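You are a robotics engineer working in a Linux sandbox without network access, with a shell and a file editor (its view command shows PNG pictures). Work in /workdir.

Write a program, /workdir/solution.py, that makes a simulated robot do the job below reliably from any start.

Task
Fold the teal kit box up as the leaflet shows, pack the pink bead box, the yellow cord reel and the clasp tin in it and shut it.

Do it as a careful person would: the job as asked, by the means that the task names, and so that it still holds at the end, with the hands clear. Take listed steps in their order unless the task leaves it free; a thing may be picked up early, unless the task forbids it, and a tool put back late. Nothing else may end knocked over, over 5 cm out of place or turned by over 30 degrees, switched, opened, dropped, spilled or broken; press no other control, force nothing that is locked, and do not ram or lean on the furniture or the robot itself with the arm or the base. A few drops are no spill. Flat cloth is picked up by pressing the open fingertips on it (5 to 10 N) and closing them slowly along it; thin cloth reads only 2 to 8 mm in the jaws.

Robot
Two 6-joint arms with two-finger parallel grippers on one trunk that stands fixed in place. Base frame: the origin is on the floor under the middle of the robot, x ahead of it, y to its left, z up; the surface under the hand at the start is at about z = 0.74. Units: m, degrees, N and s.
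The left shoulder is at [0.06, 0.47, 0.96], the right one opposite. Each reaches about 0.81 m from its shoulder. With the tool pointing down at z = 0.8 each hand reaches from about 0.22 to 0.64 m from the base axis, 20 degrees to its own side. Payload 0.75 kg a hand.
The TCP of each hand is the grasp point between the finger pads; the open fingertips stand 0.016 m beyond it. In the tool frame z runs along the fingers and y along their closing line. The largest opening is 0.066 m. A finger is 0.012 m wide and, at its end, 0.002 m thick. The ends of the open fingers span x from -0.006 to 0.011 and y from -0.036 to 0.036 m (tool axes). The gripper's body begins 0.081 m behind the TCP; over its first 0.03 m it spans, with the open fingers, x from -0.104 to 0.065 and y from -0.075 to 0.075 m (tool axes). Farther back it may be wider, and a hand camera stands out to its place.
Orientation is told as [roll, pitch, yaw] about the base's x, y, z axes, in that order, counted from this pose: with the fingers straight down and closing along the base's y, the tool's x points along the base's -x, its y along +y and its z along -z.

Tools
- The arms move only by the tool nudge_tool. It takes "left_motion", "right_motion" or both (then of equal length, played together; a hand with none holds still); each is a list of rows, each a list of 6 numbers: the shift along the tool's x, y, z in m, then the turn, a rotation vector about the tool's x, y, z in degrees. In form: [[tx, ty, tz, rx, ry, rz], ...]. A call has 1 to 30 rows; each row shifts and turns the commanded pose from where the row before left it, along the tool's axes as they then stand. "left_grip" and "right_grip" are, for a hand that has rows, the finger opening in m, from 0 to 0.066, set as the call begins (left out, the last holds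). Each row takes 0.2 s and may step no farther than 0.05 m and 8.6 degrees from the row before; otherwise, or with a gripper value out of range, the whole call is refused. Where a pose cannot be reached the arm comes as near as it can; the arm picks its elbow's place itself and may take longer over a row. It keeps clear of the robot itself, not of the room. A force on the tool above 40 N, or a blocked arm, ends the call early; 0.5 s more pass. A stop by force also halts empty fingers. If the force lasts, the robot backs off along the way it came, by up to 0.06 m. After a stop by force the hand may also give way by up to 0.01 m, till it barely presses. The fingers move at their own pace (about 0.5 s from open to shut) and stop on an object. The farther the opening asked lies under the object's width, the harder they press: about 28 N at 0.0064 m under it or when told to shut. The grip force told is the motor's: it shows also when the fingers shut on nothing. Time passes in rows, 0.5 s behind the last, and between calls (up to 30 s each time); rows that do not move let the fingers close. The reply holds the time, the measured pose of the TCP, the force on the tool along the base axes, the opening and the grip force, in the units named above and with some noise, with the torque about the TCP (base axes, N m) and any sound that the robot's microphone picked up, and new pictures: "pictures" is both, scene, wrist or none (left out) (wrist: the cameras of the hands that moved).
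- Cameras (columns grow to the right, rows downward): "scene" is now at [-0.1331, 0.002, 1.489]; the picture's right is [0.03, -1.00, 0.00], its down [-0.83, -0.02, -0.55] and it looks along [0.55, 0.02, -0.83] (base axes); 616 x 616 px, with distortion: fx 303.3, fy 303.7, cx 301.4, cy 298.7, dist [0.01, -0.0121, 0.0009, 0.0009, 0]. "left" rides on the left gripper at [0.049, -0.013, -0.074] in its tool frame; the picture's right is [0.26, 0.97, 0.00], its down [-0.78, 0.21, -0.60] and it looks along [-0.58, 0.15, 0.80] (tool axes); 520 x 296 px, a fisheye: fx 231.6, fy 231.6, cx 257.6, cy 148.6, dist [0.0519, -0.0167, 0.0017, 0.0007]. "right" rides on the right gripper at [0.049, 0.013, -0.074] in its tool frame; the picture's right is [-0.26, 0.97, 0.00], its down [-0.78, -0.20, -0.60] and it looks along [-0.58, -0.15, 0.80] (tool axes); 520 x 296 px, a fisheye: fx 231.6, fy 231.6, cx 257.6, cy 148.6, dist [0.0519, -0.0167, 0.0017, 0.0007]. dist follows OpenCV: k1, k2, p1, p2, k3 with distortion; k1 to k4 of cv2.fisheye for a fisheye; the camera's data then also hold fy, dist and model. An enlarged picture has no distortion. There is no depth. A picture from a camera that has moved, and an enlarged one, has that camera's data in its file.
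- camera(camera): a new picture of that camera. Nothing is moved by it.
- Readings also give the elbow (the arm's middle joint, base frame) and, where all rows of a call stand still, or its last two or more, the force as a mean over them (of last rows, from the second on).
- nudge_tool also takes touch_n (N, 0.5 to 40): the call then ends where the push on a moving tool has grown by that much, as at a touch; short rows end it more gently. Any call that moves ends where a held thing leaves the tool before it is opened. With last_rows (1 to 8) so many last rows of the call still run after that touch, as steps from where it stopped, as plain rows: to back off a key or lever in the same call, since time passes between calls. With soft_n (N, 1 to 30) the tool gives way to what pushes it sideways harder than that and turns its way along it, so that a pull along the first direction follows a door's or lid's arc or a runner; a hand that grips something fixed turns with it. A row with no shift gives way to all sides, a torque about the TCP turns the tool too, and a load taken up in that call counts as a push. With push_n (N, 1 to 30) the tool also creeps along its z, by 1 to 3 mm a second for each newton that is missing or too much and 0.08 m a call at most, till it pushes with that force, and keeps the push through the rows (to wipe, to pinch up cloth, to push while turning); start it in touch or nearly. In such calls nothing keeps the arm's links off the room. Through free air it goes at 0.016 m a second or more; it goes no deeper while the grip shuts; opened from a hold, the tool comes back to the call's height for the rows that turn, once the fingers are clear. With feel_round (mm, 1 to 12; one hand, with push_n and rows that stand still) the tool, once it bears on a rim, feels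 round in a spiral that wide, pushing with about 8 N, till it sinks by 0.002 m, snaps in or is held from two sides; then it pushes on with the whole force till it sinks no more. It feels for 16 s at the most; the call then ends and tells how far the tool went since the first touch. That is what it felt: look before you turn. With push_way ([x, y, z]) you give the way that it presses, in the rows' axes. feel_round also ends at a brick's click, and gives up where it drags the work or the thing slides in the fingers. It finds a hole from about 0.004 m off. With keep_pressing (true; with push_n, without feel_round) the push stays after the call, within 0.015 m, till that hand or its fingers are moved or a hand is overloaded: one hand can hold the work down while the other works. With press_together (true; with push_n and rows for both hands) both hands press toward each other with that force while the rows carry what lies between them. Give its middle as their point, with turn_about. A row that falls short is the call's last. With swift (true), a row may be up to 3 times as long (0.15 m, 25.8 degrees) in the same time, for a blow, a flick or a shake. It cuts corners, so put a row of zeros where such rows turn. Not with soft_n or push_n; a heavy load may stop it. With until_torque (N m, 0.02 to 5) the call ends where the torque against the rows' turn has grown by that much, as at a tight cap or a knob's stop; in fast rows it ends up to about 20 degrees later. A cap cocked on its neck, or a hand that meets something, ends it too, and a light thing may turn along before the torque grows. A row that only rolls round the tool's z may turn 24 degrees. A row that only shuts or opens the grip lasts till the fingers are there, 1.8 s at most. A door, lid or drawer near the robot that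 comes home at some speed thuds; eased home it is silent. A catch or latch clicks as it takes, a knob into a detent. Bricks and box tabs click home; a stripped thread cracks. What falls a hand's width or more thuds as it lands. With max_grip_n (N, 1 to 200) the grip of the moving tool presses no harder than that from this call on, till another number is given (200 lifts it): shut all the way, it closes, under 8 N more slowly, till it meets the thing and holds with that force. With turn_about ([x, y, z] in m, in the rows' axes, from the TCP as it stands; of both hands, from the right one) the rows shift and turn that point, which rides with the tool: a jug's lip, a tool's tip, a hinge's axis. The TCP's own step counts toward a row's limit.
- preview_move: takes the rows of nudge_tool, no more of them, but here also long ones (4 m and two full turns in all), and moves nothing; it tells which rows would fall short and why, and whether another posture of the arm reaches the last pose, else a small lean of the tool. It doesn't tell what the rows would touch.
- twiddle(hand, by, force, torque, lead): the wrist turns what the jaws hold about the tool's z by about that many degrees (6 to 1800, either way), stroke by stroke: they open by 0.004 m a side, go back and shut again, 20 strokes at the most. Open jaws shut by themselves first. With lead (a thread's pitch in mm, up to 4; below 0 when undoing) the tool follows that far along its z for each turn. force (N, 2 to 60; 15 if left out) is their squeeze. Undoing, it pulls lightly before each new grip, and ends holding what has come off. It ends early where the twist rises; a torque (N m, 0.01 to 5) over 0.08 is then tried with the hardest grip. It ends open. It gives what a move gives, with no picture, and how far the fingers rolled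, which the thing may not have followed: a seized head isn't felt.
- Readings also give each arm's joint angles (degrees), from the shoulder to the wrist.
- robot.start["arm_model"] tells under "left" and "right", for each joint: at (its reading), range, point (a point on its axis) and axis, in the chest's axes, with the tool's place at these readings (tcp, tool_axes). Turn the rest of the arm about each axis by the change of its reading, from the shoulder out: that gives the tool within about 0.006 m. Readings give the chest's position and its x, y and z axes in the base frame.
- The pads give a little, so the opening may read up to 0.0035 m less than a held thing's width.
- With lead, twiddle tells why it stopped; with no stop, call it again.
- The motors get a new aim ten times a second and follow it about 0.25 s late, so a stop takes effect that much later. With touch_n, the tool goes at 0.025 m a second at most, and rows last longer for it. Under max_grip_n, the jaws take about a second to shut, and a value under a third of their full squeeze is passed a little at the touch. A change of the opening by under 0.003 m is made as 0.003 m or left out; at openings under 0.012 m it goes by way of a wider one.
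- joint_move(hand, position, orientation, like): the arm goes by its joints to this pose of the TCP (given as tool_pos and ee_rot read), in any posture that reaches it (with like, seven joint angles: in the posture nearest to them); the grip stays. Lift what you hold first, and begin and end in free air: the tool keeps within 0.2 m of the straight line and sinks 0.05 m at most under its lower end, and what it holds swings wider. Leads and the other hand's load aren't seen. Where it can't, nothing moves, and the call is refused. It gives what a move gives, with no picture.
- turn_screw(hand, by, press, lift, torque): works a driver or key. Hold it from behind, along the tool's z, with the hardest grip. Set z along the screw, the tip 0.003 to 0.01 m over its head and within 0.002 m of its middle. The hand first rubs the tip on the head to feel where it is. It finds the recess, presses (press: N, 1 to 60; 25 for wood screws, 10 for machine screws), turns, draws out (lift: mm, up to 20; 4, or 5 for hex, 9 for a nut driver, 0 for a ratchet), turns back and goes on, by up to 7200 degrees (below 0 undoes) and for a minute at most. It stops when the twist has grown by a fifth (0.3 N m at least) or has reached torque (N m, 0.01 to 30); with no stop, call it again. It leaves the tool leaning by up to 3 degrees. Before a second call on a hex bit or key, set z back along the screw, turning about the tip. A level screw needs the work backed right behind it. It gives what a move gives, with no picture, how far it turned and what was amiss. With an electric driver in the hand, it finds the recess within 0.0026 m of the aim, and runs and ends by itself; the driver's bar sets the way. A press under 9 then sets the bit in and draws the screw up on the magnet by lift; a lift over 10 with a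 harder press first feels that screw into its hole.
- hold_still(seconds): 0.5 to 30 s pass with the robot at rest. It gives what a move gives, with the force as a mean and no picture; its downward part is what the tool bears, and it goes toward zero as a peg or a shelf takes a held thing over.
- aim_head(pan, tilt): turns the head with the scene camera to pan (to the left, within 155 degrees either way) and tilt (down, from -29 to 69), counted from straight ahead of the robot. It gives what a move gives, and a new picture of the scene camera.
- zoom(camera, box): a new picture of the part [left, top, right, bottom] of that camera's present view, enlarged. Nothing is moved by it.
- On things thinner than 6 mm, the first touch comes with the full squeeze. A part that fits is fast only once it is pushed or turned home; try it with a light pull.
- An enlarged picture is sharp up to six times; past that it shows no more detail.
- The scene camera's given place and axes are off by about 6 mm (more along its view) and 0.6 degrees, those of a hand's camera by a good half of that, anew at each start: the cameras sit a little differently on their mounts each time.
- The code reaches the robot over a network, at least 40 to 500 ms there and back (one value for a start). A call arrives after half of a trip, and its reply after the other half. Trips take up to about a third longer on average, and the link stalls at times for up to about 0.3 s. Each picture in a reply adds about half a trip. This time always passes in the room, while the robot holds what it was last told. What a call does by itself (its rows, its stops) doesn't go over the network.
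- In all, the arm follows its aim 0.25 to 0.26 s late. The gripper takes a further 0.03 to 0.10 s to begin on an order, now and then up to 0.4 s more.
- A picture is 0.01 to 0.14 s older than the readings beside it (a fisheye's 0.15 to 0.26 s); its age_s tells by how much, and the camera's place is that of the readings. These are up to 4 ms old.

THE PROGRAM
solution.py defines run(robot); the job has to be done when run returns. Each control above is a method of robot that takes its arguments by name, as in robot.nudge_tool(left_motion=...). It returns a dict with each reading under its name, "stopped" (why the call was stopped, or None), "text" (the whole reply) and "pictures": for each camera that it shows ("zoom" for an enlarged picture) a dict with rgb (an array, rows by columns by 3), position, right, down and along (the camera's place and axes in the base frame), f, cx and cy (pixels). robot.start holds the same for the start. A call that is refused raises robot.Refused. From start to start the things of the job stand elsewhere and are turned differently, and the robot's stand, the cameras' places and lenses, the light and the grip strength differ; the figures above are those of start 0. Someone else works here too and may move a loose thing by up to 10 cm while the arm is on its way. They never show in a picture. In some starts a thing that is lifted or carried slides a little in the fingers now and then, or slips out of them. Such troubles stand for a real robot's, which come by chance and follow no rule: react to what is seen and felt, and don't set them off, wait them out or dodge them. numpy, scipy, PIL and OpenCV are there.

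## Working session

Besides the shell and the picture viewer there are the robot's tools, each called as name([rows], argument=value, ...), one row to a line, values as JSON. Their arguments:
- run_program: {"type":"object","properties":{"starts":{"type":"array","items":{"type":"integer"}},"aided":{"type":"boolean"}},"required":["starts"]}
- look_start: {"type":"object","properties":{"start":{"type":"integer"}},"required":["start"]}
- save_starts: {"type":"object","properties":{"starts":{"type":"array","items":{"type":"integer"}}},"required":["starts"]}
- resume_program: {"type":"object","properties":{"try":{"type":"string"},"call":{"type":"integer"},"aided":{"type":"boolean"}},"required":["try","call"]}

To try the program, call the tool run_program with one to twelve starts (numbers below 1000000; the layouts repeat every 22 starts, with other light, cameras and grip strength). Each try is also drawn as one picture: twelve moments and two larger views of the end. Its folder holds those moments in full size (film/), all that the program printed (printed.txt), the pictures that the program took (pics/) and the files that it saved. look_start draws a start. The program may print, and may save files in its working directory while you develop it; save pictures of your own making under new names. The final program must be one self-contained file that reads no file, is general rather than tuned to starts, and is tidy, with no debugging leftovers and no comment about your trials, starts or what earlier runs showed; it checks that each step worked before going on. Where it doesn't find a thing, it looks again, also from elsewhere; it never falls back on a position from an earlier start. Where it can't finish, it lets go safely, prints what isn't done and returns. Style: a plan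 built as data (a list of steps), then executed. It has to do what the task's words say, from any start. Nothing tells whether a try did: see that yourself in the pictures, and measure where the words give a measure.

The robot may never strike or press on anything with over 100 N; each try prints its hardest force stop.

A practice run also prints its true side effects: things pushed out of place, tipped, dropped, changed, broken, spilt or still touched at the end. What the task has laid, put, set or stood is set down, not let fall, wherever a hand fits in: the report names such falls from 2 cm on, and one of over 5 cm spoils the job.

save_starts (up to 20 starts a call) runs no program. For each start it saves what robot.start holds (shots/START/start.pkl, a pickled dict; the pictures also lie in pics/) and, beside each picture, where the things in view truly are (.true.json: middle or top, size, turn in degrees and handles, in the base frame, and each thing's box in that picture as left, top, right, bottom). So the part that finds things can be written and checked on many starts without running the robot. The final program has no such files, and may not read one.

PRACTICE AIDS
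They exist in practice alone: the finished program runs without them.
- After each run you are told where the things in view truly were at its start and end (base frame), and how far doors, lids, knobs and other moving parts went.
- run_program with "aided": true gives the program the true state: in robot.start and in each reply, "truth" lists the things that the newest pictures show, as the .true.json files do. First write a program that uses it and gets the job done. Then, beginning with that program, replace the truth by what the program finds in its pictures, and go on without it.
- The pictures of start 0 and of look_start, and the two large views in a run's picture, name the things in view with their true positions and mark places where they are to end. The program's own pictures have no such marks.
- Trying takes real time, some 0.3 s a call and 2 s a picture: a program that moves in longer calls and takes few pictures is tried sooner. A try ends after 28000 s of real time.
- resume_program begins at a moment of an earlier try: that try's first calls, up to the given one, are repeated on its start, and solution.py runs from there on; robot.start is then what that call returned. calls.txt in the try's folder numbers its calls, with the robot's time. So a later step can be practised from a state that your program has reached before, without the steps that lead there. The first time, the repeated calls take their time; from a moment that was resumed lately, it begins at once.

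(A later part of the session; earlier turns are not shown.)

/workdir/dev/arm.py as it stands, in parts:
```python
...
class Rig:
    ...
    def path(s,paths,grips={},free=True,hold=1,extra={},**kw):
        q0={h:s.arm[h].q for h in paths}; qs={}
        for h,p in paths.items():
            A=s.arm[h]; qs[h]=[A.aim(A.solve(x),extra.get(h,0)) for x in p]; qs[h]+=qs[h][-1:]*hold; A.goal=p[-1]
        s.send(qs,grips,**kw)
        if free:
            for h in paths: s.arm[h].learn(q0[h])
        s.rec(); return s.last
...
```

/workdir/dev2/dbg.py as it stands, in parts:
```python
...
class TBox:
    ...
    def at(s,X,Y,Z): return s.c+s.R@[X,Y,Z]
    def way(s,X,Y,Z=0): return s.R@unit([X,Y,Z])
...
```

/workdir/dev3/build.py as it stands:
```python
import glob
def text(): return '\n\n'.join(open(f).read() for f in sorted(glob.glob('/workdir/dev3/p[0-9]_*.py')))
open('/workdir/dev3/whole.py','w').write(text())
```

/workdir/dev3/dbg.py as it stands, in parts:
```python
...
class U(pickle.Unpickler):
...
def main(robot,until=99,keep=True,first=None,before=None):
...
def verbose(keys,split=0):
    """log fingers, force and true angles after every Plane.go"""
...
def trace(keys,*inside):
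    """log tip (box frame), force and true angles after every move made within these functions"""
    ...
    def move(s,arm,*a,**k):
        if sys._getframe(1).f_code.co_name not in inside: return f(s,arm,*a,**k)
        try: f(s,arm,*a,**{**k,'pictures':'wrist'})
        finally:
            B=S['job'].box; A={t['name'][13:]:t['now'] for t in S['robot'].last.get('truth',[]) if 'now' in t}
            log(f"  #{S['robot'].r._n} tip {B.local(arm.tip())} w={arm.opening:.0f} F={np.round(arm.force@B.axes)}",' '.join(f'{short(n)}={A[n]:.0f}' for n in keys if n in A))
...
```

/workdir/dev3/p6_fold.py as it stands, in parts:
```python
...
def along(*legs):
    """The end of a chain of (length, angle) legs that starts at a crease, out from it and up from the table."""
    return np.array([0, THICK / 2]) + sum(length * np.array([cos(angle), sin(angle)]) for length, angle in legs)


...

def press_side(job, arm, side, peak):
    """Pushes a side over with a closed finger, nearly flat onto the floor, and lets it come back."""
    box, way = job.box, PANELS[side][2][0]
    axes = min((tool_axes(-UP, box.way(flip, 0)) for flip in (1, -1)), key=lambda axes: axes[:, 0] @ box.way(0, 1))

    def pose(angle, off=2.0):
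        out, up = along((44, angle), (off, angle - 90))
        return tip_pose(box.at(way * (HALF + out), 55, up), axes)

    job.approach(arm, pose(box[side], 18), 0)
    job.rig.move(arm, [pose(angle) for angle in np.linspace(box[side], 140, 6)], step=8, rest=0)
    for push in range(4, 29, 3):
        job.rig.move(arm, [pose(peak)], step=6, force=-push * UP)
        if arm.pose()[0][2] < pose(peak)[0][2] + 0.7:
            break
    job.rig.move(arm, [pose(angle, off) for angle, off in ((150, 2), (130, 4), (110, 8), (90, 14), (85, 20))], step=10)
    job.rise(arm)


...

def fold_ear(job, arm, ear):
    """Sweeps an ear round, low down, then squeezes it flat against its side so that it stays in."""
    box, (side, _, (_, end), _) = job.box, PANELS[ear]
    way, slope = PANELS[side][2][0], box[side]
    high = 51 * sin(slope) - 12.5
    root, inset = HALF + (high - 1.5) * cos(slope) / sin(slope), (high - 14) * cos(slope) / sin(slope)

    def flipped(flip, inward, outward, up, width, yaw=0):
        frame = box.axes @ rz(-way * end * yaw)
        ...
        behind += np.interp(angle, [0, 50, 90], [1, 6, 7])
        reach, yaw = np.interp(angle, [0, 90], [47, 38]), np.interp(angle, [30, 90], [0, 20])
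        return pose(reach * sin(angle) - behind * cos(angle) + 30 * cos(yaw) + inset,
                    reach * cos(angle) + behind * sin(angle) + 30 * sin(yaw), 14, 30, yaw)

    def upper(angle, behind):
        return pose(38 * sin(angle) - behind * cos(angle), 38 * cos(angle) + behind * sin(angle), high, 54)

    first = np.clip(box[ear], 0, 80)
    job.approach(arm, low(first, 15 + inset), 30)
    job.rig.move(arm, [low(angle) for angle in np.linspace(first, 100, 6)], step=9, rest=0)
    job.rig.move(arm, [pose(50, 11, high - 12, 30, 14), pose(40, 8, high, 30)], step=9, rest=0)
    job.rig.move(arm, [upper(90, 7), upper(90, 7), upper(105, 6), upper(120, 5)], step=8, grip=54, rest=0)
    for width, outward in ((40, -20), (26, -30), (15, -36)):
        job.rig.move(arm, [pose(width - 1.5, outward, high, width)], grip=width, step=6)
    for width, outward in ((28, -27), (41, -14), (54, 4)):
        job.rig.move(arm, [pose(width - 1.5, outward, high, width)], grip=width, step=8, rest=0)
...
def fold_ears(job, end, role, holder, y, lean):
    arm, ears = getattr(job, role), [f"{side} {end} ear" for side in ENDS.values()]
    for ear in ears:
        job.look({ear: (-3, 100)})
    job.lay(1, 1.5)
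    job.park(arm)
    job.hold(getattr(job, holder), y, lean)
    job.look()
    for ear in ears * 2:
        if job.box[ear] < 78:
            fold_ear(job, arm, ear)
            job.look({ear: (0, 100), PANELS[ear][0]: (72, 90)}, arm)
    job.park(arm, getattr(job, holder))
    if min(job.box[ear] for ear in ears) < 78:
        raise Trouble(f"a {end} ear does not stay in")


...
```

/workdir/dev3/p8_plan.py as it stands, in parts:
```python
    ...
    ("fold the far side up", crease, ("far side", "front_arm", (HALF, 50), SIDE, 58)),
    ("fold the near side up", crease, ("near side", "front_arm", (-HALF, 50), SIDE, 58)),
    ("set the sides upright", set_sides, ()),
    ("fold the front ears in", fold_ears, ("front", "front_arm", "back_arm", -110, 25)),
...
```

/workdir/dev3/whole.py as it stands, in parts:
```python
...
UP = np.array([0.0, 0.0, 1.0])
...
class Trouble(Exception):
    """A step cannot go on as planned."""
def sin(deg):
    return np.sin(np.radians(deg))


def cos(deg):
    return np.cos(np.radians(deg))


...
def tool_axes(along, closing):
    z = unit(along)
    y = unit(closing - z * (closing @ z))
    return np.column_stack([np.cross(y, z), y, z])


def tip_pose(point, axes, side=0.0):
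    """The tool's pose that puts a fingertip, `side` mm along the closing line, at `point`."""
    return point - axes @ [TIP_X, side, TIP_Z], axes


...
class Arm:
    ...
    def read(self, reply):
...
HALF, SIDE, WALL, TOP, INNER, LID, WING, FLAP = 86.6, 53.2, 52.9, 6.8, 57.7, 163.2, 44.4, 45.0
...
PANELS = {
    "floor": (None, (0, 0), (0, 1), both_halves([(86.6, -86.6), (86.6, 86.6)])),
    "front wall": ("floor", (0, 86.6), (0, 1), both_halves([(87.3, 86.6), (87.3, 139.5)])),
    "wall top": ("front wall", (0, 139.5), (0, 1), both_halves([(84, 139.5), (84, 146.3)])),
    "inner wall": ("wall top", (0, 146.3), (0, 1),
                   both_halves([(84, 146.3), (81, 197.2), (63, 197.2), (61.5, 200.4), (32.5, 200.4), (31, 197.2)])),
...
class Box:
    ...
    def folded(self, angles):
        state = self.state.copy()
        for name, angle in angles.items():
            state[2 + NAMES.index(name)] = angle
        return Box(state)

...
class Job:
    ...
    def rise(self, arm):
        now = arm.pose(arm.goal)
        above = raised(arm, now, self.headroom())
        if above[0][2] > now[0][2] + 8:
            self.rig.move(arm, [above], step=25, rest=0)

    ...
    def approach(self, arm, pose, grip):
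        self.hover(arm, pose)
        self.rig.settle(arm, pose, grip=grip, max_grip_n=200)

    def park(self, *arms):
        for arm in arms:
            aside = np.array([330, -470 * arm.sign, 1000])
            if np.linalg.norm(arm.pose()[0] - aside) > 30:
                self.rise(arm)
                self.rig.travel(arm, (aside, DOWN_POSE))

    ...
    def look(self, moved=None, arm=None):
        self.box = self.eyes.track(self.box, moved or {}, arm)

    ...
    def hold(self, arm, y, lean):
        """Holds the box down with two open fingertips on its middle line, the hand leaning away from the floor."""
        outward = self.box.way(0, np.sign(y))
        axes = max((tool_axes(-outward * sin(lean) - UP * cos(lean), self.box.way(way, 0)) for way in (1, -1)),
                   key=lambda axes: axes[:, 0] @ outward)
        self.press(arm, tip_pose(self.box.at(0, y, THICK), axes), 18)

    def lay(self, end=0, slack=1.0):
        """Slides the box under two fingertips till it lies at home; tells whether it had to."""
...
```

```bash
cd /workdir && python3 - <<'E'
import re
p='dev3/p6_fold.py'; s=open(p).read()
a=s.index('def press_side'); b=s.index('def fold_ear(')
s=s[:a]+'''def press_side(job, arm, peak):
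    """Pushes the far side over with a closed finger, well toward the floor, and lets it come back."""
    box = job.box
    axes = min((tool_axes(-UP, box.way(flip, 0)) for flip in (1, -1)), key=lambda axes: axes[:, 0] @ box.way(0, 1))

    def pose(angle, off=2.0):
        out, up = along((44, angle), (off, angle - 90))
        return tip_pose(box.at(HALF + out, 55, up), axes)

    onward = box.way(-sin(peak), 0, cos(peak))
    job.approach(arm, pose(box["far side"], 18), 0)
    job.rig.move(arm, [pose(angle) for angle in np.linspace(box["far side"], peak, 7)], step=8, rest=0)
    for push in range(3, 28, 3):
        job.rig.move(arm, [pose(peak)], force=push * onward)
        if (pose(peak)[0] - arm.pose()[0]) @ onward < 0.7:
            break
    job.rig.move(arm, [pose(angle, off) for angle, off in ((145, 2), (130, 4), (110, 8), (90, 14), (85, 20))], step=10)
    job.rise(arm)


def set_far_side(job):
    """Over-bends the far side till it stands upright by itself, so that its ear will lie low under the wall's top."""
    job.look({"far side": (30, 100)})
    job.lay(1, 1.5)
    job.park(job.front_arm)
    job.hold(job.back_arm, -110, 25)
    job.look()
    for peak in (154, 157, 160):
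        if job.box["far side"] < 85.5:
            press_side(job, job.front_arm, peak)
            job.box = job.box.folded({"far front ear": -18, "far back ear": -18})
            job.look({"far side": (60, 100)}, job.front_arm)
    job.park(*job.arms)
    job.look({"far back ear": (-45, 0)})
    if job.box["far side"] < 82:
        raise Trouble("the far side does not stay up")


'''+s[b:]
s=s.replace("first = np.clip(box[ear], 0, 80)","first = min(box[ear], 80)")
s=s.replace("job.look({ear: (-3, 100)})","job.look({ear: (-45, 100)})").replace("job.look({ear: (0, 100), PANELS[ear][0]: (72, 90)}, arm)","job.look({ear: (-24, 100), PANELS[ear][0]: (75, 90)}, arm)")
open(p,'w').write(s)
p='dev3/p8_plan.py'; s=open(p).read()
s=s.replace('''(-HALF, 50), SIDE, 58))''','''(-HALF, 50), SIDE, 76))''').replace('("set the sides upright", set_sides, ())','("set the far side upright", set_far_side, ())')
open(p,'w').write(s)
E
python3 dev3/build.py && cat > solution.py <<'E'
import sys; sys.path.insert(0,'/workdir/dev3')
import dbg
def run(robot):
    dbg.W.ATTEMPTS=1; dbg.trace(['left side','right side','left front ear','right front ear'],'press_side'); dbg.verbose(['front wall','wall top','inner wall','left front ear','right front ear','left side']); dbg.main(robot,10)
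E
python3 dev3/mock.py 8 1 19 2>&1 | tail -20
```

```text
Traceback (most recent call last):
  File "/workdir/dev3/mock.py", line 94, in <module>
    for n in map(int,sys.argv[1:]): go(n,True)
                                    ~~^^^^^^^^
  File "/workdir/dev3/mock.py", line 87, in go
    try: cur[1](job,*cur[2])
         ~~~~~~^^^^^^^^^^^^^
  File "/workdir/dev3/whole.py", line 1037, in set_far_side
    press_side(job, job.front_arm, peak)
    ~~~~~~~~~~^^^^^^^^^^^^^^^^^^^^^^^^^^
  File "/workdir/dev3/mock.py", line 68, in g
    r=f(*a); after(*a); return r
             ~~~~~^^^^
TypeError: go.<locals>.<lambda>() missing 1 required positional argument: 'k'
```

resume_program(try="061_start8", call=290, aided=true)

```text
start 8: the program ran to its end; ended at 792 s after 165 calls; force stops 0; side effects: none; picture: runs/065_start8/film.png
truly, at the start (base frame, m): teal kit box middle [0.446, 0.062, 0.741], turned 180.0 degrees; pink bead box middle [0.488, 0.357, 0.75], turned -105.0 degrees; teal kit box inside top [0.446, 0.06, 0.743], turned 180.0 degrees; yellow cord reel middle [0.666, 0.228, 0.75], turned 134.0 degrees; clasp tin middle [0.611, -0.292, 0.749], turned 34.0 degrees; teal kit box right lid wing middle [0.344, -0.163, 0.741], turned to 0.0 degrees (shut 90.0, open 0.0); teal kit box right back ear middle [0.333, -0.051, 0.741], turned to 0.0 degrees (shut 90.0, open 0.0); teal kit box lid middle [0.446, -0.16, 0.741], turned to 0.0 degrees (shut 90.0, open 0.0); teal kit box back wall middle [0.446, -0.052, 0.741], turned to -0.0 degrees (shut 90.0, open 0.0); teal kit box right front ear middle [0.333, 0.174, 0.741], turned to -0.0 degrees (shut 90.0, open 0.0); teal kit box wall top middle [0.446, 0.205, 0.741], turned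 to -0.0 degrees (shut 90.0, open 0.0); teal kit box inner wall middle [0.446, 0.234, 0.741], turned to -0.0 degrees (shut 90.0, open 0.0); teal kit box front wall middle [0.446, 0.175, 0.741], turned to -0.0 degrees (shut 90.0, open 0.0); teal kit box lid flap middle [0.446, -0.263, 0.741], turned to 0.0 degrees (shut 90.0, open 0.0); teal kit box right side middle [0.333, 0.062, 0.741], turned to -0.0 degrees (shut 90.0, open 0.0); teal kit box left lid wing middle [0.549, -0.163, 0.741], turned to 0.0 degrees (shut 90.0, open 0.0)
truly, at the end (base frame, m): teal kit box middle [0.4, 0.054, 0.742], turned -176.0 degrees; pink bead box middle [0.532, 0.456, 0.75], turned -64.0 degrees; teal kit box inside top [0.4, 0.052, 0.743], turned -176.0 degrees; yellow cord reel middle [0.666, 0.228, 0.75], turned 134.0 degrees; clasp tin middle [0.611, -0.292, 0.749], turned 34.0 degrees; teal kit box lid flap middle [0.423, -0.27, 0.742], turned to 0.0 degrees (shut 90.0, open 0.0); teal kit box right lid wing middle [0.314, -0.178, 0.742], turned to 0.2 degrees (shut 90.0, open 0.0); teal kit box wall top middle [0.394, 0.137, 0.795], turned to 81.9 degrees (shut 90.0, open 0.0); teal kit box front wall middle [0.394, 0.14, 0.768], turned to 89.5 degrees (shut 90.0, open 0.0); teal kit box lid middle [0.416, -0.167, 0.741], turned to 0.2 degrees (shut 90.0, open 0.0); teal kit box inner wall middle [0.395, 0.133, 0.769], turned to 97.2 degrees (shut 90.0, open 0.0); resin bangle middle [0.58, -0.78, 0.889], turned 0.0 degrees; teal kit box left lid wing middle [0.518, -0.163, 0.742], turned to 0.2 degrees (shut 90.0, open 0.0)
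truly, parts that move: teal kit box right lid wing turns from 90 (shut) to 0 (open) degrees: 0 at the start, 0 to 0.2 on the way, 0.2 at the end; teal kit box right back ear turns from 90 (shut) to 0 (open) degrees: 0 at the start, -5.9 to 165.8 on the way, 87.7 at the end; teal kit box lid turns from 90 (shut) to 0 (open) degrees: 0 at the start, -0.1 to 0.2 on the way, 0.2 at the end; teal kit box back wall turns from 90 (shut) to 0 (open) degrees: -0 at the start, -0.8 to 1.1 on the way, -0.2 at the end; teal kit box right front ear turns from 90 (shut) to 0 (open) degrees: -0 at the start, -5.8 to 166.6 on the way, 89.6 at the end; teal kit box wall top turns from 90 (shut) to 0 (open) degrees: -0 at the start, -0 to 98.4 on the way, 81.9 at the end; teal kit box inner wall turns from 90 (shut) to 0 (open) degrees: -0 at the start, -0 to 111.1 on the way, 97.2 at the end; teal kit box front wall turns from 90 (shut) to 0 (open) degrees: -0 at the start, -0.1 to 90.7 on the way, 89.5 at the end
```

```bash
cd /workdir && dev/l 065
```

```text
resumed /workdir/runs/061_start8/job_0291.pkl
=== 5 set the far side upright #2 t=490 real=1
   look 74 #3 [410.8  88.7   2.5] err [0.2 0.3 0.1] fs=80(79) nfe=-0(-6) nbe=-1(-6)
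   look 79 #10 [412.3  90.7   2.6] err [ 0.1  0.5 -0. ] nfe=-1(-6) nbe=-2(-6)
  #14 tip [56.  56.5 30.9] w=0 F=[ 5. -0. 16.] ls=139 rs=82 lfe=-4
  #15 tip [54.7 56.9 29.5] w=0 F=[ 6. -1. 10.] ls=142 rs=82 lfe=-11
  #16 tip [53.9 57.  28.5] w=0 F=[ 7. -0.  9.] ls=144 rs=82 lfe=-15
  #17 tip [52.5 57.2 27. ] w=0 F=[13. -3. 13.] ls=146 rs=82 lfe=-20
  #18 tip [50.4 57.6 26. ] w=0 F=[10. -1. 10.] ls=148 rs=82 lfe=-25
  #19 tip [48.7 58.  25.1] w=0 F=[11. -1. 13.] ls=149 rs=82 lfe=-29
  #20 tip [47.  58.4 24. ] w=0 F=[11.  1. 15.] ls=151 rs=82 lfe=-35
  #21 tip [45.1 58.6 21.7] w=0 F=[13. -2. 16.] ls=154 rs=82 lfe=-46
  #22 tip [110.8  57.   43.7] w=0 F=[-5.  4. -0.] ls=91 rs=82 lfe=-25
   look 76/54 #25 [408.7  91.3   3.9] err [0.3 0.5 0.1] fs=92(91) ffe=-18(-25) fbe=-18(-25)
   look 89 #29 [407.2  89.3   3.8] err [ 0.2  0.5 -0.2] ffe=-18(-25) fbe=-26
## done: set the far side upright
=== 6 fold the front ears in #30 t=540 real=33
   look 96 #31 [407.4  89.3   3.8] err [ 0.3  0.5 -0.2] ffe=-26(-25)
   look 98 #32 [407.6  89.4   3.7] err [ 0.6  0.6 -0.3] nfe=-5(-6)
   look 88 #37 [409.4  91.3   3.8] err [0.8 0.7 0.1]
   look 86/73 #53 [408.   91.3   4.4] err [0.6 0.5 0.1] fs=91(89) ffe=89(89)
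   look 77/75 #69 [407.9  91.5   4.4] err [ 0.5  0.5 -0.1] ns=82(82) nfe=87(87)
## done: fold the front ears in
=== 7 fold the back ears in #74 t=617 real=78
   look 98 #75 [406.9  89.4   4.3] err [0.9 0.6 0.3] fbe=-26
   look 98 #76 [407.   89.5   4.3] err [1.  0.7 0.3] nbe=-5
   look 98 #85 [401.   53.7   3.9] err [1.  0.5 0.6]
   look 88 #90 [401.1  53.6   3.9] err [0.7 0.6 0.1]
   look 85/46 #104 [399.8  54.    3.6] err [0.8 0.6 0.1] fs=90(88) fbe=87(86)
   look 81/57 #120 [400.1  54.3   3.8] err [0.5 0.7 0.2] ns=82(81) nbe=88(88)
## done: fold the back ears in
=== 8 check that the work area is clear #125 t=707 real=132
   items #126 box [536.4 459. ] err [4.4 3. ] z10 1deg reel [671.3 230.6] err [5.3 2.6] z10 tin [ 620.5 -291.1] err [9.5 0.9] z9
## done: check that the work area is clear
=== 9 fold the front wall up and lock the inner wall #127 t=709 real=133
   look 74 #133 [395.8  54.2   3.9] err [0.8 0.6 0. ] ns=91(91)
  #137 aim [120   4] f1=[119.6   3.5] f2=[119.6   3.5] a=-38 w=0 F=[0. 1.] fw=0 wt=1 iw=15 lfe=89 rfe=87 ls=88
  #138 aim [-38.7  82.8] f1=[-35.3  82.6] f2=[-35.3  82.6] a=-38 w=0 F=[6. 2.] fw=90 wt=19 iw=39 lfe=90 rfe=90 ls=88
  #139 aim [76.8 68.9] f1=[76.8 69.3] f2=[76.8 69.3] a=-38 w=0 F=[0. 1.] fw=46 wt=6 iw=18 lfe=89 rfe=88 ls=88
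   look 66/59 #141 [398.9  53.2   3.4] err [0.7 0.4 0.1] fw=46(46) iw=18(18)
  #143 aim [-10.6  69.3] f1=[-6.7 68.4] f2=[16.6 50.4] a=-38 w=29 F=[7. 3.] fw=90 wt=14 iw=24 lfe=90 rfe=90 ls=88
  #144 aim [-16.   63.6] f1=[-11.8  65.2] f2=[12.  46.8] a=-38 w=30 F=[ 8. 11.] fw=91 wt=30 iw=32 lfe=94 rfe=93 ls=88
  #145 aim [-19.4  55.8] f1=[-16.3  58. ] f2=[ 8.2 38.9] a=-38 w=31 F=[ 3. 10.] fw=91 wt=64 iw=32 lfe=94 rfe=93 ls=88
  #146 aim [-20.3  48.1] f1=[-16.2  49.8] f2=[ 8.6 30.8] a=-38 w=31 F=[ 0. 11.] fw=90 wt=97 iw=32 lfe=93 rfe=92 ls=90
  #147 aim [-26.5  42. ] f1=[-28.1  46.3] f2=[ 6.4 31.9] a=-23 w=37 F=[2. 5.] fw=90 wt=90 iw=27 lfe=90 rfe=90 ls=90
  #148 aim [-31.5  31.7] f1=[-34.2  35.2] f2=[ 0.2 31.1] a=-7 w=35 F=[2. 4.] fw=90 wt=97 iw=32 lfe=90 rfe=90 ls=90
  #149 aim [-33.8  22.5] f1=[-37.  27.] f2=[ 2.2 33.3] a=9 w=40 F=[4. 4.] fw=90 wt=98 iw=38 lfe=90 rfe=90 ls=90
    > #150 stopped in row 4 (left hand): the held thing left the tool; the commanded pose is now the measured one
  #151 aim [-25.5  12.8] f1=[-26.7  15. ] f2=[ 3.9 20.3] a=10 w=31 F=[-3.  4.] fw=90 wt=98 iw=58 lfe=90 rfe=90 ls=90
  #152 aim [-18.7  14. ] f1=[-20.8  17.8] f2=[ 3.  21.8] a=9 w=24 F=[-4.  0.] fw=90 wt=88 iw=74 lfe=92 rfe=92 ls=90
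  #153 aim [-12.7  15. ] f1=[-16.8  19.5] f2=[ 2.9 22.8] a=9 w=20 F=[-5.  1.] fw=90 wt=78 iw=89 lfe=92 rfe=92 ls=90
  #154 aim [-6.8 16.1] f1=[-13.4  20.5] f2=[ 2.7 23.2] a=9 w=16 F=[-4.  2.] fw=90 wt=72 iw=99 lfe=92 rfe=92 ls=90
  #155 aim [-7 16] f1=[-7.7 21.6] f2=[ 2.  23.2] a=9 w=10 F=[0. 0.] fw=90 wt=69 iw=111 lfe=90 rfe=90 ls=90
  #156 aim [-9 16] f1=[-8.  18.8] f2=[ 0.6 18.3] a=-3 w=9 F=[-2.  0.] fw=90 wt=69 iw=111 lfe=90 rfe=90 ls=90
    > #157 heard: click, click
  #157 aim [-9 12] f1=[-7.3 11.8] f2=[ 2.2 11.3] a=-3 w=10 F=[-7. 13.] fw=90 wt=82 iw=98 lfe=90 rfe=90 ls=90
  #158 aim [-14  16] f1=[-13.8  14.8] f2=[ 7.4 14.9] a=0 w=21 F=[3. 0.] fw=90 wt=82 iw=97 lfe=90 rfe=90 ls=90
  #159 aim [-36 100] f1=[-34.7  98.6] f2=[31.2 98.9] a=0 w=66 F=[ 0. -2.] fw=90 wt=82 iw=97 lfe=90 rfe=90 ls=90
   look 97 #165 [400.4  54.2   4.2] err [0.4 0.4 0.2] fw=92(90)
## done: fold the front wall up and lock the inner wall
=== end #166 t=792 real=193
```

```bash
cd /workdir && sed -i 's/for peak in (154, 157, 160):/for peak in (152.5, 155, 158):/; s/job.box\["far side"\] < 85.5/job.box["far side"] < 87/' dev3/p6_fold.py && grep -n "press_side" dev3/mock.py && python3 dev3/build.py && cat > solution.py <<'E'
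import sys; sys.path.insert(0,'/workdir/dev3')
import dbg
def run(robot):
    dbg.W.ATTEMPTS=1; dbg.main(robot,14)
E
ls runs/065_start8/*.pkl | grep job
```

```text
72:    wrap('stroke',st); wrap('press_side',lambda j,a,e,k:T.update({e:88})); wrap('fold_ear',lambda j,a,e:T.update({e:87})); wrap('brace',lambda *a:0); wrap('lift_front',lambda *a:0); wrap('lock_front',lambda j:T.update({'front wall':89.5,'inner wall':96})); wrap('lift_by_wing',lambda j:0)
runs/065_start8/job_0002.pkl
runs/065_start8/job_0030.pkl
runs/065_start8/job_0074.pkl
runs/065_start8/job_0125.pkl
runs/065_start8/job_0127.pkl
runs/065_start8/job_0166.pkl
```

resume_program(try="065_start8", call=455, aided=true)

```text
start 8: the program ran to its end; ended at 1204 s after 237 calls; force stops 0; side effects: none; picture: runs/066_start8/film.png
truly, at the start (base frame, m): teal kit box middle [0.446, 0.062, 0.741], turned 180.0 degrees; pink bead box middle [0.488, 0.357, 0.75], turned -105.0 degrees; teal kit box inside top [0.446, 0.06, 0.743], turned 180.0 degrees; yellow cord reel middle [0.666, 0.228, 0.75], turned 134.0 degrees; clasp tin middle [0.611, -0.292, 0.749], turned 34.0 degrees; teal kit box right lid wing middle [0.344, -0.163, 0.741], turned to 0.0 degrees (shut 90.0, open 0.0); teal kit box right back ear middle [0.333, -0.051, 0.741], turned to 0.0 degrees (shut 90.0, open 0.0); teal kit box lid middle [0.446, -0.16, 0.741], turned to 0.0 degrees (shut 90.0, open 0.0); teal kit box back wall middle [0.446, -0.052, 0.741], turned to -0.0 degrees (shut 90.0, open 0.0); teal kit box right front ear middle [0.333, 0.174, 0.741], turned to -0.0 degrees (shut 90.0, open 0.0); teal kit box wall top middle [0.446, 0.205, 0.741], turned to -0.0 degrees (shut 90.0, open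 0.0); teal kit box inner wall middle [0.446, 0.234, 0.741], turned to -0.0 degrees (shut 90.0, open 0.0); teal kit box front wall middle [0.446, 0.175, 0.741], turned to -0.0 degrees (shut 90.0, open 0.0); teal kit box lid flap middle [0.446, -0.263, 0.741], turned to 0.0 degrees (shut 90.0, open 0.0); teal kit box right side middle [0.333, 0.062, 0.741], turned to -0.0 degrees (shut 90.0, open 0.0); teal kit box left lid wing middle [0.549, -0.163, 0.741], turned to 0.0 degrees (shut 90.0, open 0.0)
truly, at the end (base frame, m): teal kit box middle [0.403, 0.058, 0.741], turned -178.0 degrees; pink bead box middle [0.532, 0.456, 0.75], turned -64.0 degrees; teal kit box inside top [0.403, 0.057, 0.743], turned -178.0 degrees; yellow cord reel middle [0.666, 0.228, 0.75], turned 134.0 degrees; clasp tin middle [0.611, -0.292, 0.749], turned 34.0 degrees; teal kit box lid flap middle [0.41, -0.21, 0.875], turned to 68.5 degrees (shut 90.0, open 0.0); teal kit box right lid wing middle [0.327, -0.138, 0.831], turned to 90.8 degrees (shut 90.0, open 0.0); teal kit box lid middle [0.409, -0.144, 0.811], turned to -0.7 degrees (shut 90.0, open 0.0); teal kit box wall top middle [0.401, 0.142, 0.795], turned to 82.0 degrees (shut 90.0, open 0.0); teal kit box right front ear middle [0.344, 0.14, 0.768], turned to 89.6 degrees (shut 90.0, open 0.0); teal kit box front wall middle [0.401, 0.145, 0.768], turned to 89.5 degrees (shut 90.0, open 0.0); teal kit box left lid wing middle [0.491, -0.134, 0.831], turned to 88.0 degrees (shut 90.0, open 0.0); teal kit box inner wall middle [0.401, 0.138, 0.769], turned to 97.1 degrees (shut 90.0, open 0.0); resin bangle middle [0.58, -0.78, 0.889], turned 0.0 degrees; teal kit box left front ear middle [0.458, 0.143, 0.768], turned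 to 89.6 degrees (shut 90.0, open 0.0)
truly, parts that move: teal kit box right lid wing turns from 90 (shut) to 0 (open) degrees: 0 at the start, 0 to 163 on the way, 90.8 at the end; teal kit box right back ear turns from 90 (shut) to 0 (open) degrees: 0 at the start, -5.9 to 165.8 on the way, 87.9 at the end; teal kit box lid turns from 90 (shut) to 0 (open) degrees: 0 at the start, -1.5 to 11 on the way, -0.7 at the end; teal kit box back wall turns from 90 (shut) to 0 (open) degrees: -0 at the start, -0.8 to 90.5 on the way, 31.6 at the end; teal kit box right front ear turns from 90 (shut) to 0 (open) degrees: -0 at the start, -5.8 to 166.6 on the way, 89.6 at the end; teal kit box wall top turns from 90 (shut) to 0 (open) degrees: -0 at the start, -0 to 98.4 on the way, 82 at the end; teal kit box inner wall turns from 90 (shut) to 0 (open) degrees: -0 at the start, -0 to 111.1 on the way, 97.1 at the end; teal kit box front wall turns from 90 (shut) to 0 (open) degrees: -0 at the start, -0.1 to 90.7 on the way, 89.5 at the end
```

```bash
cd /workdir && dev/l 066
```

```text
resumed /workdir/runs/065_start8/job_0166.pkl
=== 10 fold the far wing up #2 t=793 real=1
   look 93 #3 [400.5  54.1   4.2] err [0.5 0.3 0.2] fw=2(0)
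   look 93 #11 [400.7  51.4   4. ] err [0.6 0.7 0.7]
   look 92/39 #15 [400.4  51.5   4. ] err [0.1 0.4 0.1] fw=3(0)
   look 91/42 #25 [399.3  49.9   3.4] err [0.  0.7 0.1] fw=27(25)
   look 90/41 #38 [400.   49.4   2.8] err [0.3 0.5 0.1] fw=55(55)
   look 93/45 #57 [398.   48.3   2.5] err [-0.1  0.7  0.1] fw=71(71)
   look 92/56 #78 [394.2  47.4   2.4] err [-0.1  0.7  0. ] fw=89(88)
## done: fold the far wing up
=== 11 fold the near wing up #79 t=929 real=70
   look 92 #80 [394.3  47.3   2.4] err [-0.1  0.7  0. ] nw=-1(0)
   look 81/64 #85 [394.2  47.7   2.1] err [-0.2  1.1 -0.2] nw=1(0)
   look 80/65 #96 [393.1  46.8   2.3] err [0.2 0.4 0. ] nw=12(12)
   look 78/63 #107 [400.5  51.    2.5] err [0.4 0.6 0. ] nw=34(34)
   look 72/63 #125 [405.4  52.3   2.5] err [ 0.6  0.7 -0. ] nw=70(70)
   look 70/53 #146 [411.1  53.7   2.7] err [0.8 0.6 0.1] nw=91(92)
## done: fold the near wing up
=== 12 fold the flap up #147 t=1040 real=130
   look 71 #148 [411.2  53.8   2.7] err [0.9 0.6 0.1] flap=2(1)
   look 94 #160 [400.2  54.2   2. ] err [1.2 0.5 0.7]
   look 92/60 #164 [400.1  54.2   2. ] err [0.8 0.3 0.1] flap=1(1)
   look 93/61 #174 [402.   56.4   2.1] err [0.6 0.5 0. ] flap=12(11)
   look 93/49 #184 [402.6  58.2   2.2] err [ 0.7  0.8 -0. ] flap=33(32)
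   look 91/48 #205 [404.6  58.3   1.7] err [ 0.2  0.7 -0. ] flap=70(69)
## done: fold the flap up
=== 13 fold the back wall up #206 t=1138 real=176
   look 89 #207 [404.6  58.2   1.7] err [0.3 0.6 0. ] bw=-0(0)
   look 84 #216 [405.8  56.7   1.6] err [0.4 0.7 0.1]
   look 74/49 #225 [406.   57.    1.4] err [ 0.6  0.8 -0.1] bw=10(11)
   look 91 #237 [403.7  59.1   1.5] err [0.7 0.9 0.2] bw=31
## done: fold the back wall up
=== end #238 t=1204 real=209
```

```bash
cd /workdir && sed -i "s/wrap('press_side',lambda j,a,e,k:T.update({e:88}))/wrap('press_side',lambda j,a,k:T.update({'far side':88}))/" dev3/mock.py && cat > solution.py <<'E'
import sys; sys.path.insert(0,'/workdir/dev3')
import dbg
def run(robot):
    dbg.W.ATTEMPTS=1; dbg.trace([],'move_item'); dbg.verbose(['back wall','lid','lid flap','left lid wing','right lid wing']); dbg.main(robot)
E
```

```text
(no output)
```

resume_program(try="066_start8", call=692, aided=true)

```text
start 8: the program ran to its end; ended at 1311 s after 60 calls; force stops 0; side effects: none; picture: runs/067_start8/film.png
truly, at the start (base frame, m): teal kit box middle [0.446, 0.062, 0.741], turned 180.0 degrees; pink bead box middle [0.488, 0.357, 0.75], turned -105.0 degrees; teal kit box inside top [0.446, 0.06, 0.743], turned 180.0 degrees; yellow cord reel middle [0.666, 0.228, 0.75], turned 134.0 degrees; clasp tin middle [0.611, -0.292, 0.749], turned 34.0 degrees; teal kit box right lid wing middle [0.344, -0.163, 0.741], turned to 0.0 degrees (shut 90.0, open 0.0); teal kit box right back ear middle [0.333, -0.051, 0.741], turned to 0.0 degrees (shut 90.0, open 0.0); teal kit box lid middle [0.446, -0.16, 0.741], turned to 0.0 degrees (shut 90.0, open 0.0); teal kit box back wall middle [0.446, -0.052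, 0.741], turned to -0.0 degrees (shut 90.0, open 0.0); teal kit box right front ear middle [0.333, 0.174, 0.741], turned to -0.0 degrees (shut 90.0, open 0.0); teal kit box wall top middle [0.446, 0.205, 0.741], turned to -0.0 degrees (shut 90.0, open 0.0); teal kit box inner wall middle [0.446, 0.234, 0.741], turned to -0.0 degrees (shut 90.0, open 0.0); teal kit box front wall middle [0.446, 0.175, 0.741], turned to -0.0 degrees (shut 90.0, open 0.0); teal kit box lid flap middle [0.446, -0.263, 0.741], turned to 0.0 degrees (shut 90.0, open 0.0); teal kit box right side middle [0.333, 0.062, 0.741], turned to -0.0 degrees (shut 90.0, open 0.0); teal kit box left lid wing middle [0.549, -0.163, 0.741], turned to 0.0 degrees (shut 90.0, open 0.0)
truly, at the end (base frame, m): teal kit box middle [0.403, 0.058, 0.741], turned -178.0 degrees; pink bead box middle [0.374, 0.083, 0.753], turned -43.0 degrees; teal kit box inside top [0.403, 0.057, 0.743], turned -178.0 degrees; yellow cord reel middle [0.43, 0.045, 0.753], turned 104.0 degrees; clasp tin middle [0.611, -0.292, 0.749], turned 34.0 degrees; teal kit box lid flap middle [0.41, -0.21, 0.874], turned to 68.5 degrees (shut 90.0, open 0.0); teal kit box right lid wing middle [0.327, -0.138, 0.83], turned to 90.8 degrees (shut 90.0, open 0.0); teal kit box lid middle [0.409, -0.144, 0.811], turned to -0.8 degrees (shut 90.0, open 0.0); teal kit box wall top middle [0.401, 0.142, 0.795], turned to 82.0 degrees (shut 90.0, open 0.0); teal kit box front wall middle [0.401, 0.145, 0.768], turned to 89.5 degrees (shut 90.0, open 0.0); teal kit box inner wall middle [0.401, 0.138, 0.769], turned to 97.1 degrees (shut 90.0, open 0.0); teal kit box left lid wing middle [0.491, -0.134, 0.83], turned to 88.0 degrees (shut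 90.0, open 0.0); resin bangle middle [0.58, -0.78, 0.889], turned 0.0 degrees
truly, parts that move: teal kit box right lid wing turns from 90 (shut) to 0 (open) degrees: 0 at the start, 0 to 163 on the way, 90.8 at the end; teal kit box right back ear turns from 90 (shut) to 0 (open) degrees: 0 at the start, 0 to 87.9 on the way, 87.9 at the end; teal kit box lid turns from 90 (shut) to 0 (open) degrees: 0 at the start, -1.5 to 11 on the way, -0.8 at the end; teal kit box back wall turns from 90 (shut) to 0 (open) degrees: -0 at the start, -0.3 to 90.5 on the way, 31.5 at the end; teal kit box right front ear turns from 90 (shut) to 0 (open) degrees: -0 at the start, -0 to 89.6 on the way, 89.6 at the end; teal kit box wall top turns from 90 (shut) to 0 (open) degrees: -0 at the start, -0 to 82 on the way, 82 at the end; teal kit box inner wall turns from 90 (shut) to 0 (open) degrees: -0 at the start, -0 to 97.2 on the way, 97.1 at the end; teal kit box front wall turns from 90 (shut) to 0 (open) degrees: -0 at the start, -0 to 89.5 on the way, 89.5 at the end
```

```bash
cd /workdir && dev/l 067
```

```text
resumed /workdir/runs/066_start8/job_0238.pkl
=== 14 pack the pink bead box #2 t=1206 real=0
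   items #3 box [536.4 459.3] err [4.4 3.3] z10 1deg
   look 91 #4 [403.6  59.1   1.5] err [0.6 0.9 0.2]
   way left [386.6   0. ] [376.   83.4] 47
   items #9 box [535.3 456.9] err [3.3 0.9] z10 1deg
  #11 tip [141.1 393.9   3. ] w=66 F=[-0. -0.  1.] 
  #12 tip [141.1 393.6   1.3] w=47 F=[1. 1. 5.] 
  #14 tip [-28.8  25.1  78.8] w=47 F=[-2.  3. -1.] 
  #15 tip [-28.4  24.9  21. ] w=47 F=[ 0. -0.  1.] 
  #16 tip [-28.4  24.8   9.4] w=47 F=[-1.  0.  5.] 
  #17 tip [-28.1  24.7   9.3] w=57 F=[-1.  1.  0.] 
  #18 tip [-28.2  24.6  88.2] w=57 F=[ 1.  0. -2.] 
   items #19 box [378.4  84.4] err [4.4 1.4] z13 -2deg
## done: pack the pink bead box
=== 15 pack the yellow cord reel #20 t=1243 real=23
   items #23 reel [671.3 230.7] err [5.3 2.7] z10
   look 88 #24 [403.7  59.2   1.5] err [0.7 1.  0.2]
   way left [ 80 -28] [440.3  36.2] 47
   items #29 reel [677.8 230.8] err [11.8  2.8] z10
  #31 tip [282.6 164.9   4.7] w=66 F=[-5.  1.  1.] 
  #32 tip [283.9 165.4   4.7] w=46 F=[-7.  2.  1.] 
  #33 tip [ 37.8 -27.1  76.6] w=46 F=[ 3. -4. -1.] 
  #34 tip [ 37.4 -26.8  20.2] w=46 F=[-1. -0.  1.] 
  #35 tip [ 37.7 -26.7   7.8] w=46 F=[-2.  3.  1.] 
  #36 tip [ 37.8 -27.9   7.3] w=56 F=[-2.  3.  2.] 
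  #37 tip [ 37.4 -26.7  87.7] w=56 F=[ 0. -0. -2.] 
   items #38 reel ? err [10.3 -8.8] z13
   items #41 reel ? err [10.3 -8.8] z13
   items #43 reel ? err [10.3 -8.8] z13
   items #45 reel ? err [10.3 -8.8] z13
   items #47 reel ? err [10.3 -8.8] z13
   items #49 reel ? err [10.3 -8.8] z13
   items #52 reel ? err [10.3 -8.8] z13
   items #54 reel ? err [10.3 -8.8] z13
   items #56 reel ? err [10.3 -8.8] z13
   items #58 reel ? err [10.3 -8.8] z13
## trouble (pack the yellow cord reel): the yellow cord reel is nowhere to be seen
GAVE UP
```

```bash
cd /workdir && ls runs/067_start8/pics | head -80 | tr '\n' ' '; cat dev/m.py
```

```text
760_zoom.json 760_zoom.png 761_zoom.json 761_zoom.png 766_left.json 766_left.png 768_left.json 768_left.png 769_left.json 769_left.png 770_left.json 770_left.png 771_left.json 771_left.png 772_left.json 772_left.png 773_left.json 773_left.png 774_left.json 774_left.png 775_left.json 775_left.png 776_left.json 776_left.png 780_zoom.json 780_zoom.png 781_zoom.json 781_zoom.png 786_left.json 786_left.png 788_left.json 788_left.png 789_left.json 789_left.png 790_left.json 790_left.png 792_left.json 792_left.png 793_left.json 793_left.png 794_left.json 794_left.png 795_left.json 795_left.png 796_left.json 796_left.png 799_zoom.json 799_zoom.png 801_left.json 801_left.png 803_left.json 803_left.png 805_left.json 805_left.png 807_left.json 807_left.png 810_right.json 810_right.png 812_right.json 812_right.png 814_right.json 814_right.png 816_right.json 816_right.png #!/usr/bin/env python3
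# montage of the newest run: m.py [pattern] [cols] [scale] [first] [count]
import sys,glob,cv2,numpy as np,os
d=os.environ.get('RUN') or sorted(glob.glob('/workdir/runs/*'))[-1]
if not os.path.isdir(d): d=glob.glob('/workdir/runs/%s*'%d)[0]
pat=sys.argv[1] if len(sys.argv)>1 else 'zoom'
cols=int(sys.argv[2]) if len(sys.argv)>2 else 3
sc=float(sys.argv[3]) if len(sys.argv)>3 else 0.7
f=sorted(sum([glob.glob(d+'/pics/*%s*.png'%p) for p in pat.split(',')],[]))
if len(sys.argv)>4: f=f[int(sys.argv[4]):]
if len(sys.argv)>5: f=f[:int(sys.argv[5])]
ims=[]
for p in f:
    im=cv2.imread(p); im=cv2.resize(im,None,fx=sc,fy=sc,interpolation=cv2.INTER_AREA); cv2.putText(im,os.path.basename(p)[:-4],(4,16),0,.5,(0,255,255),1); ims.append(im)
H=max(i.shape[0] for i in ims);W=max(i.shape[1] for i in ims)
ims=[np.pad(i,((0,H-i.shape[0]),(0,W-i.shape[1]),(0,0))) for i in ims]
while len(ims)%cols: ims.append(ims[0]*0)
cv2.imwrite('/workdir/tmp/a.png',np.vstack([np.hstack(ims[i:i+cols]) for i in range(0,len(ims),cols)])); print(d,len(f))
```

```bash
cd /workdir && python3 dev/m.py 766,776,786,796,799,780 2 1
```

```text
/workdir/runs/067_start8 6
```

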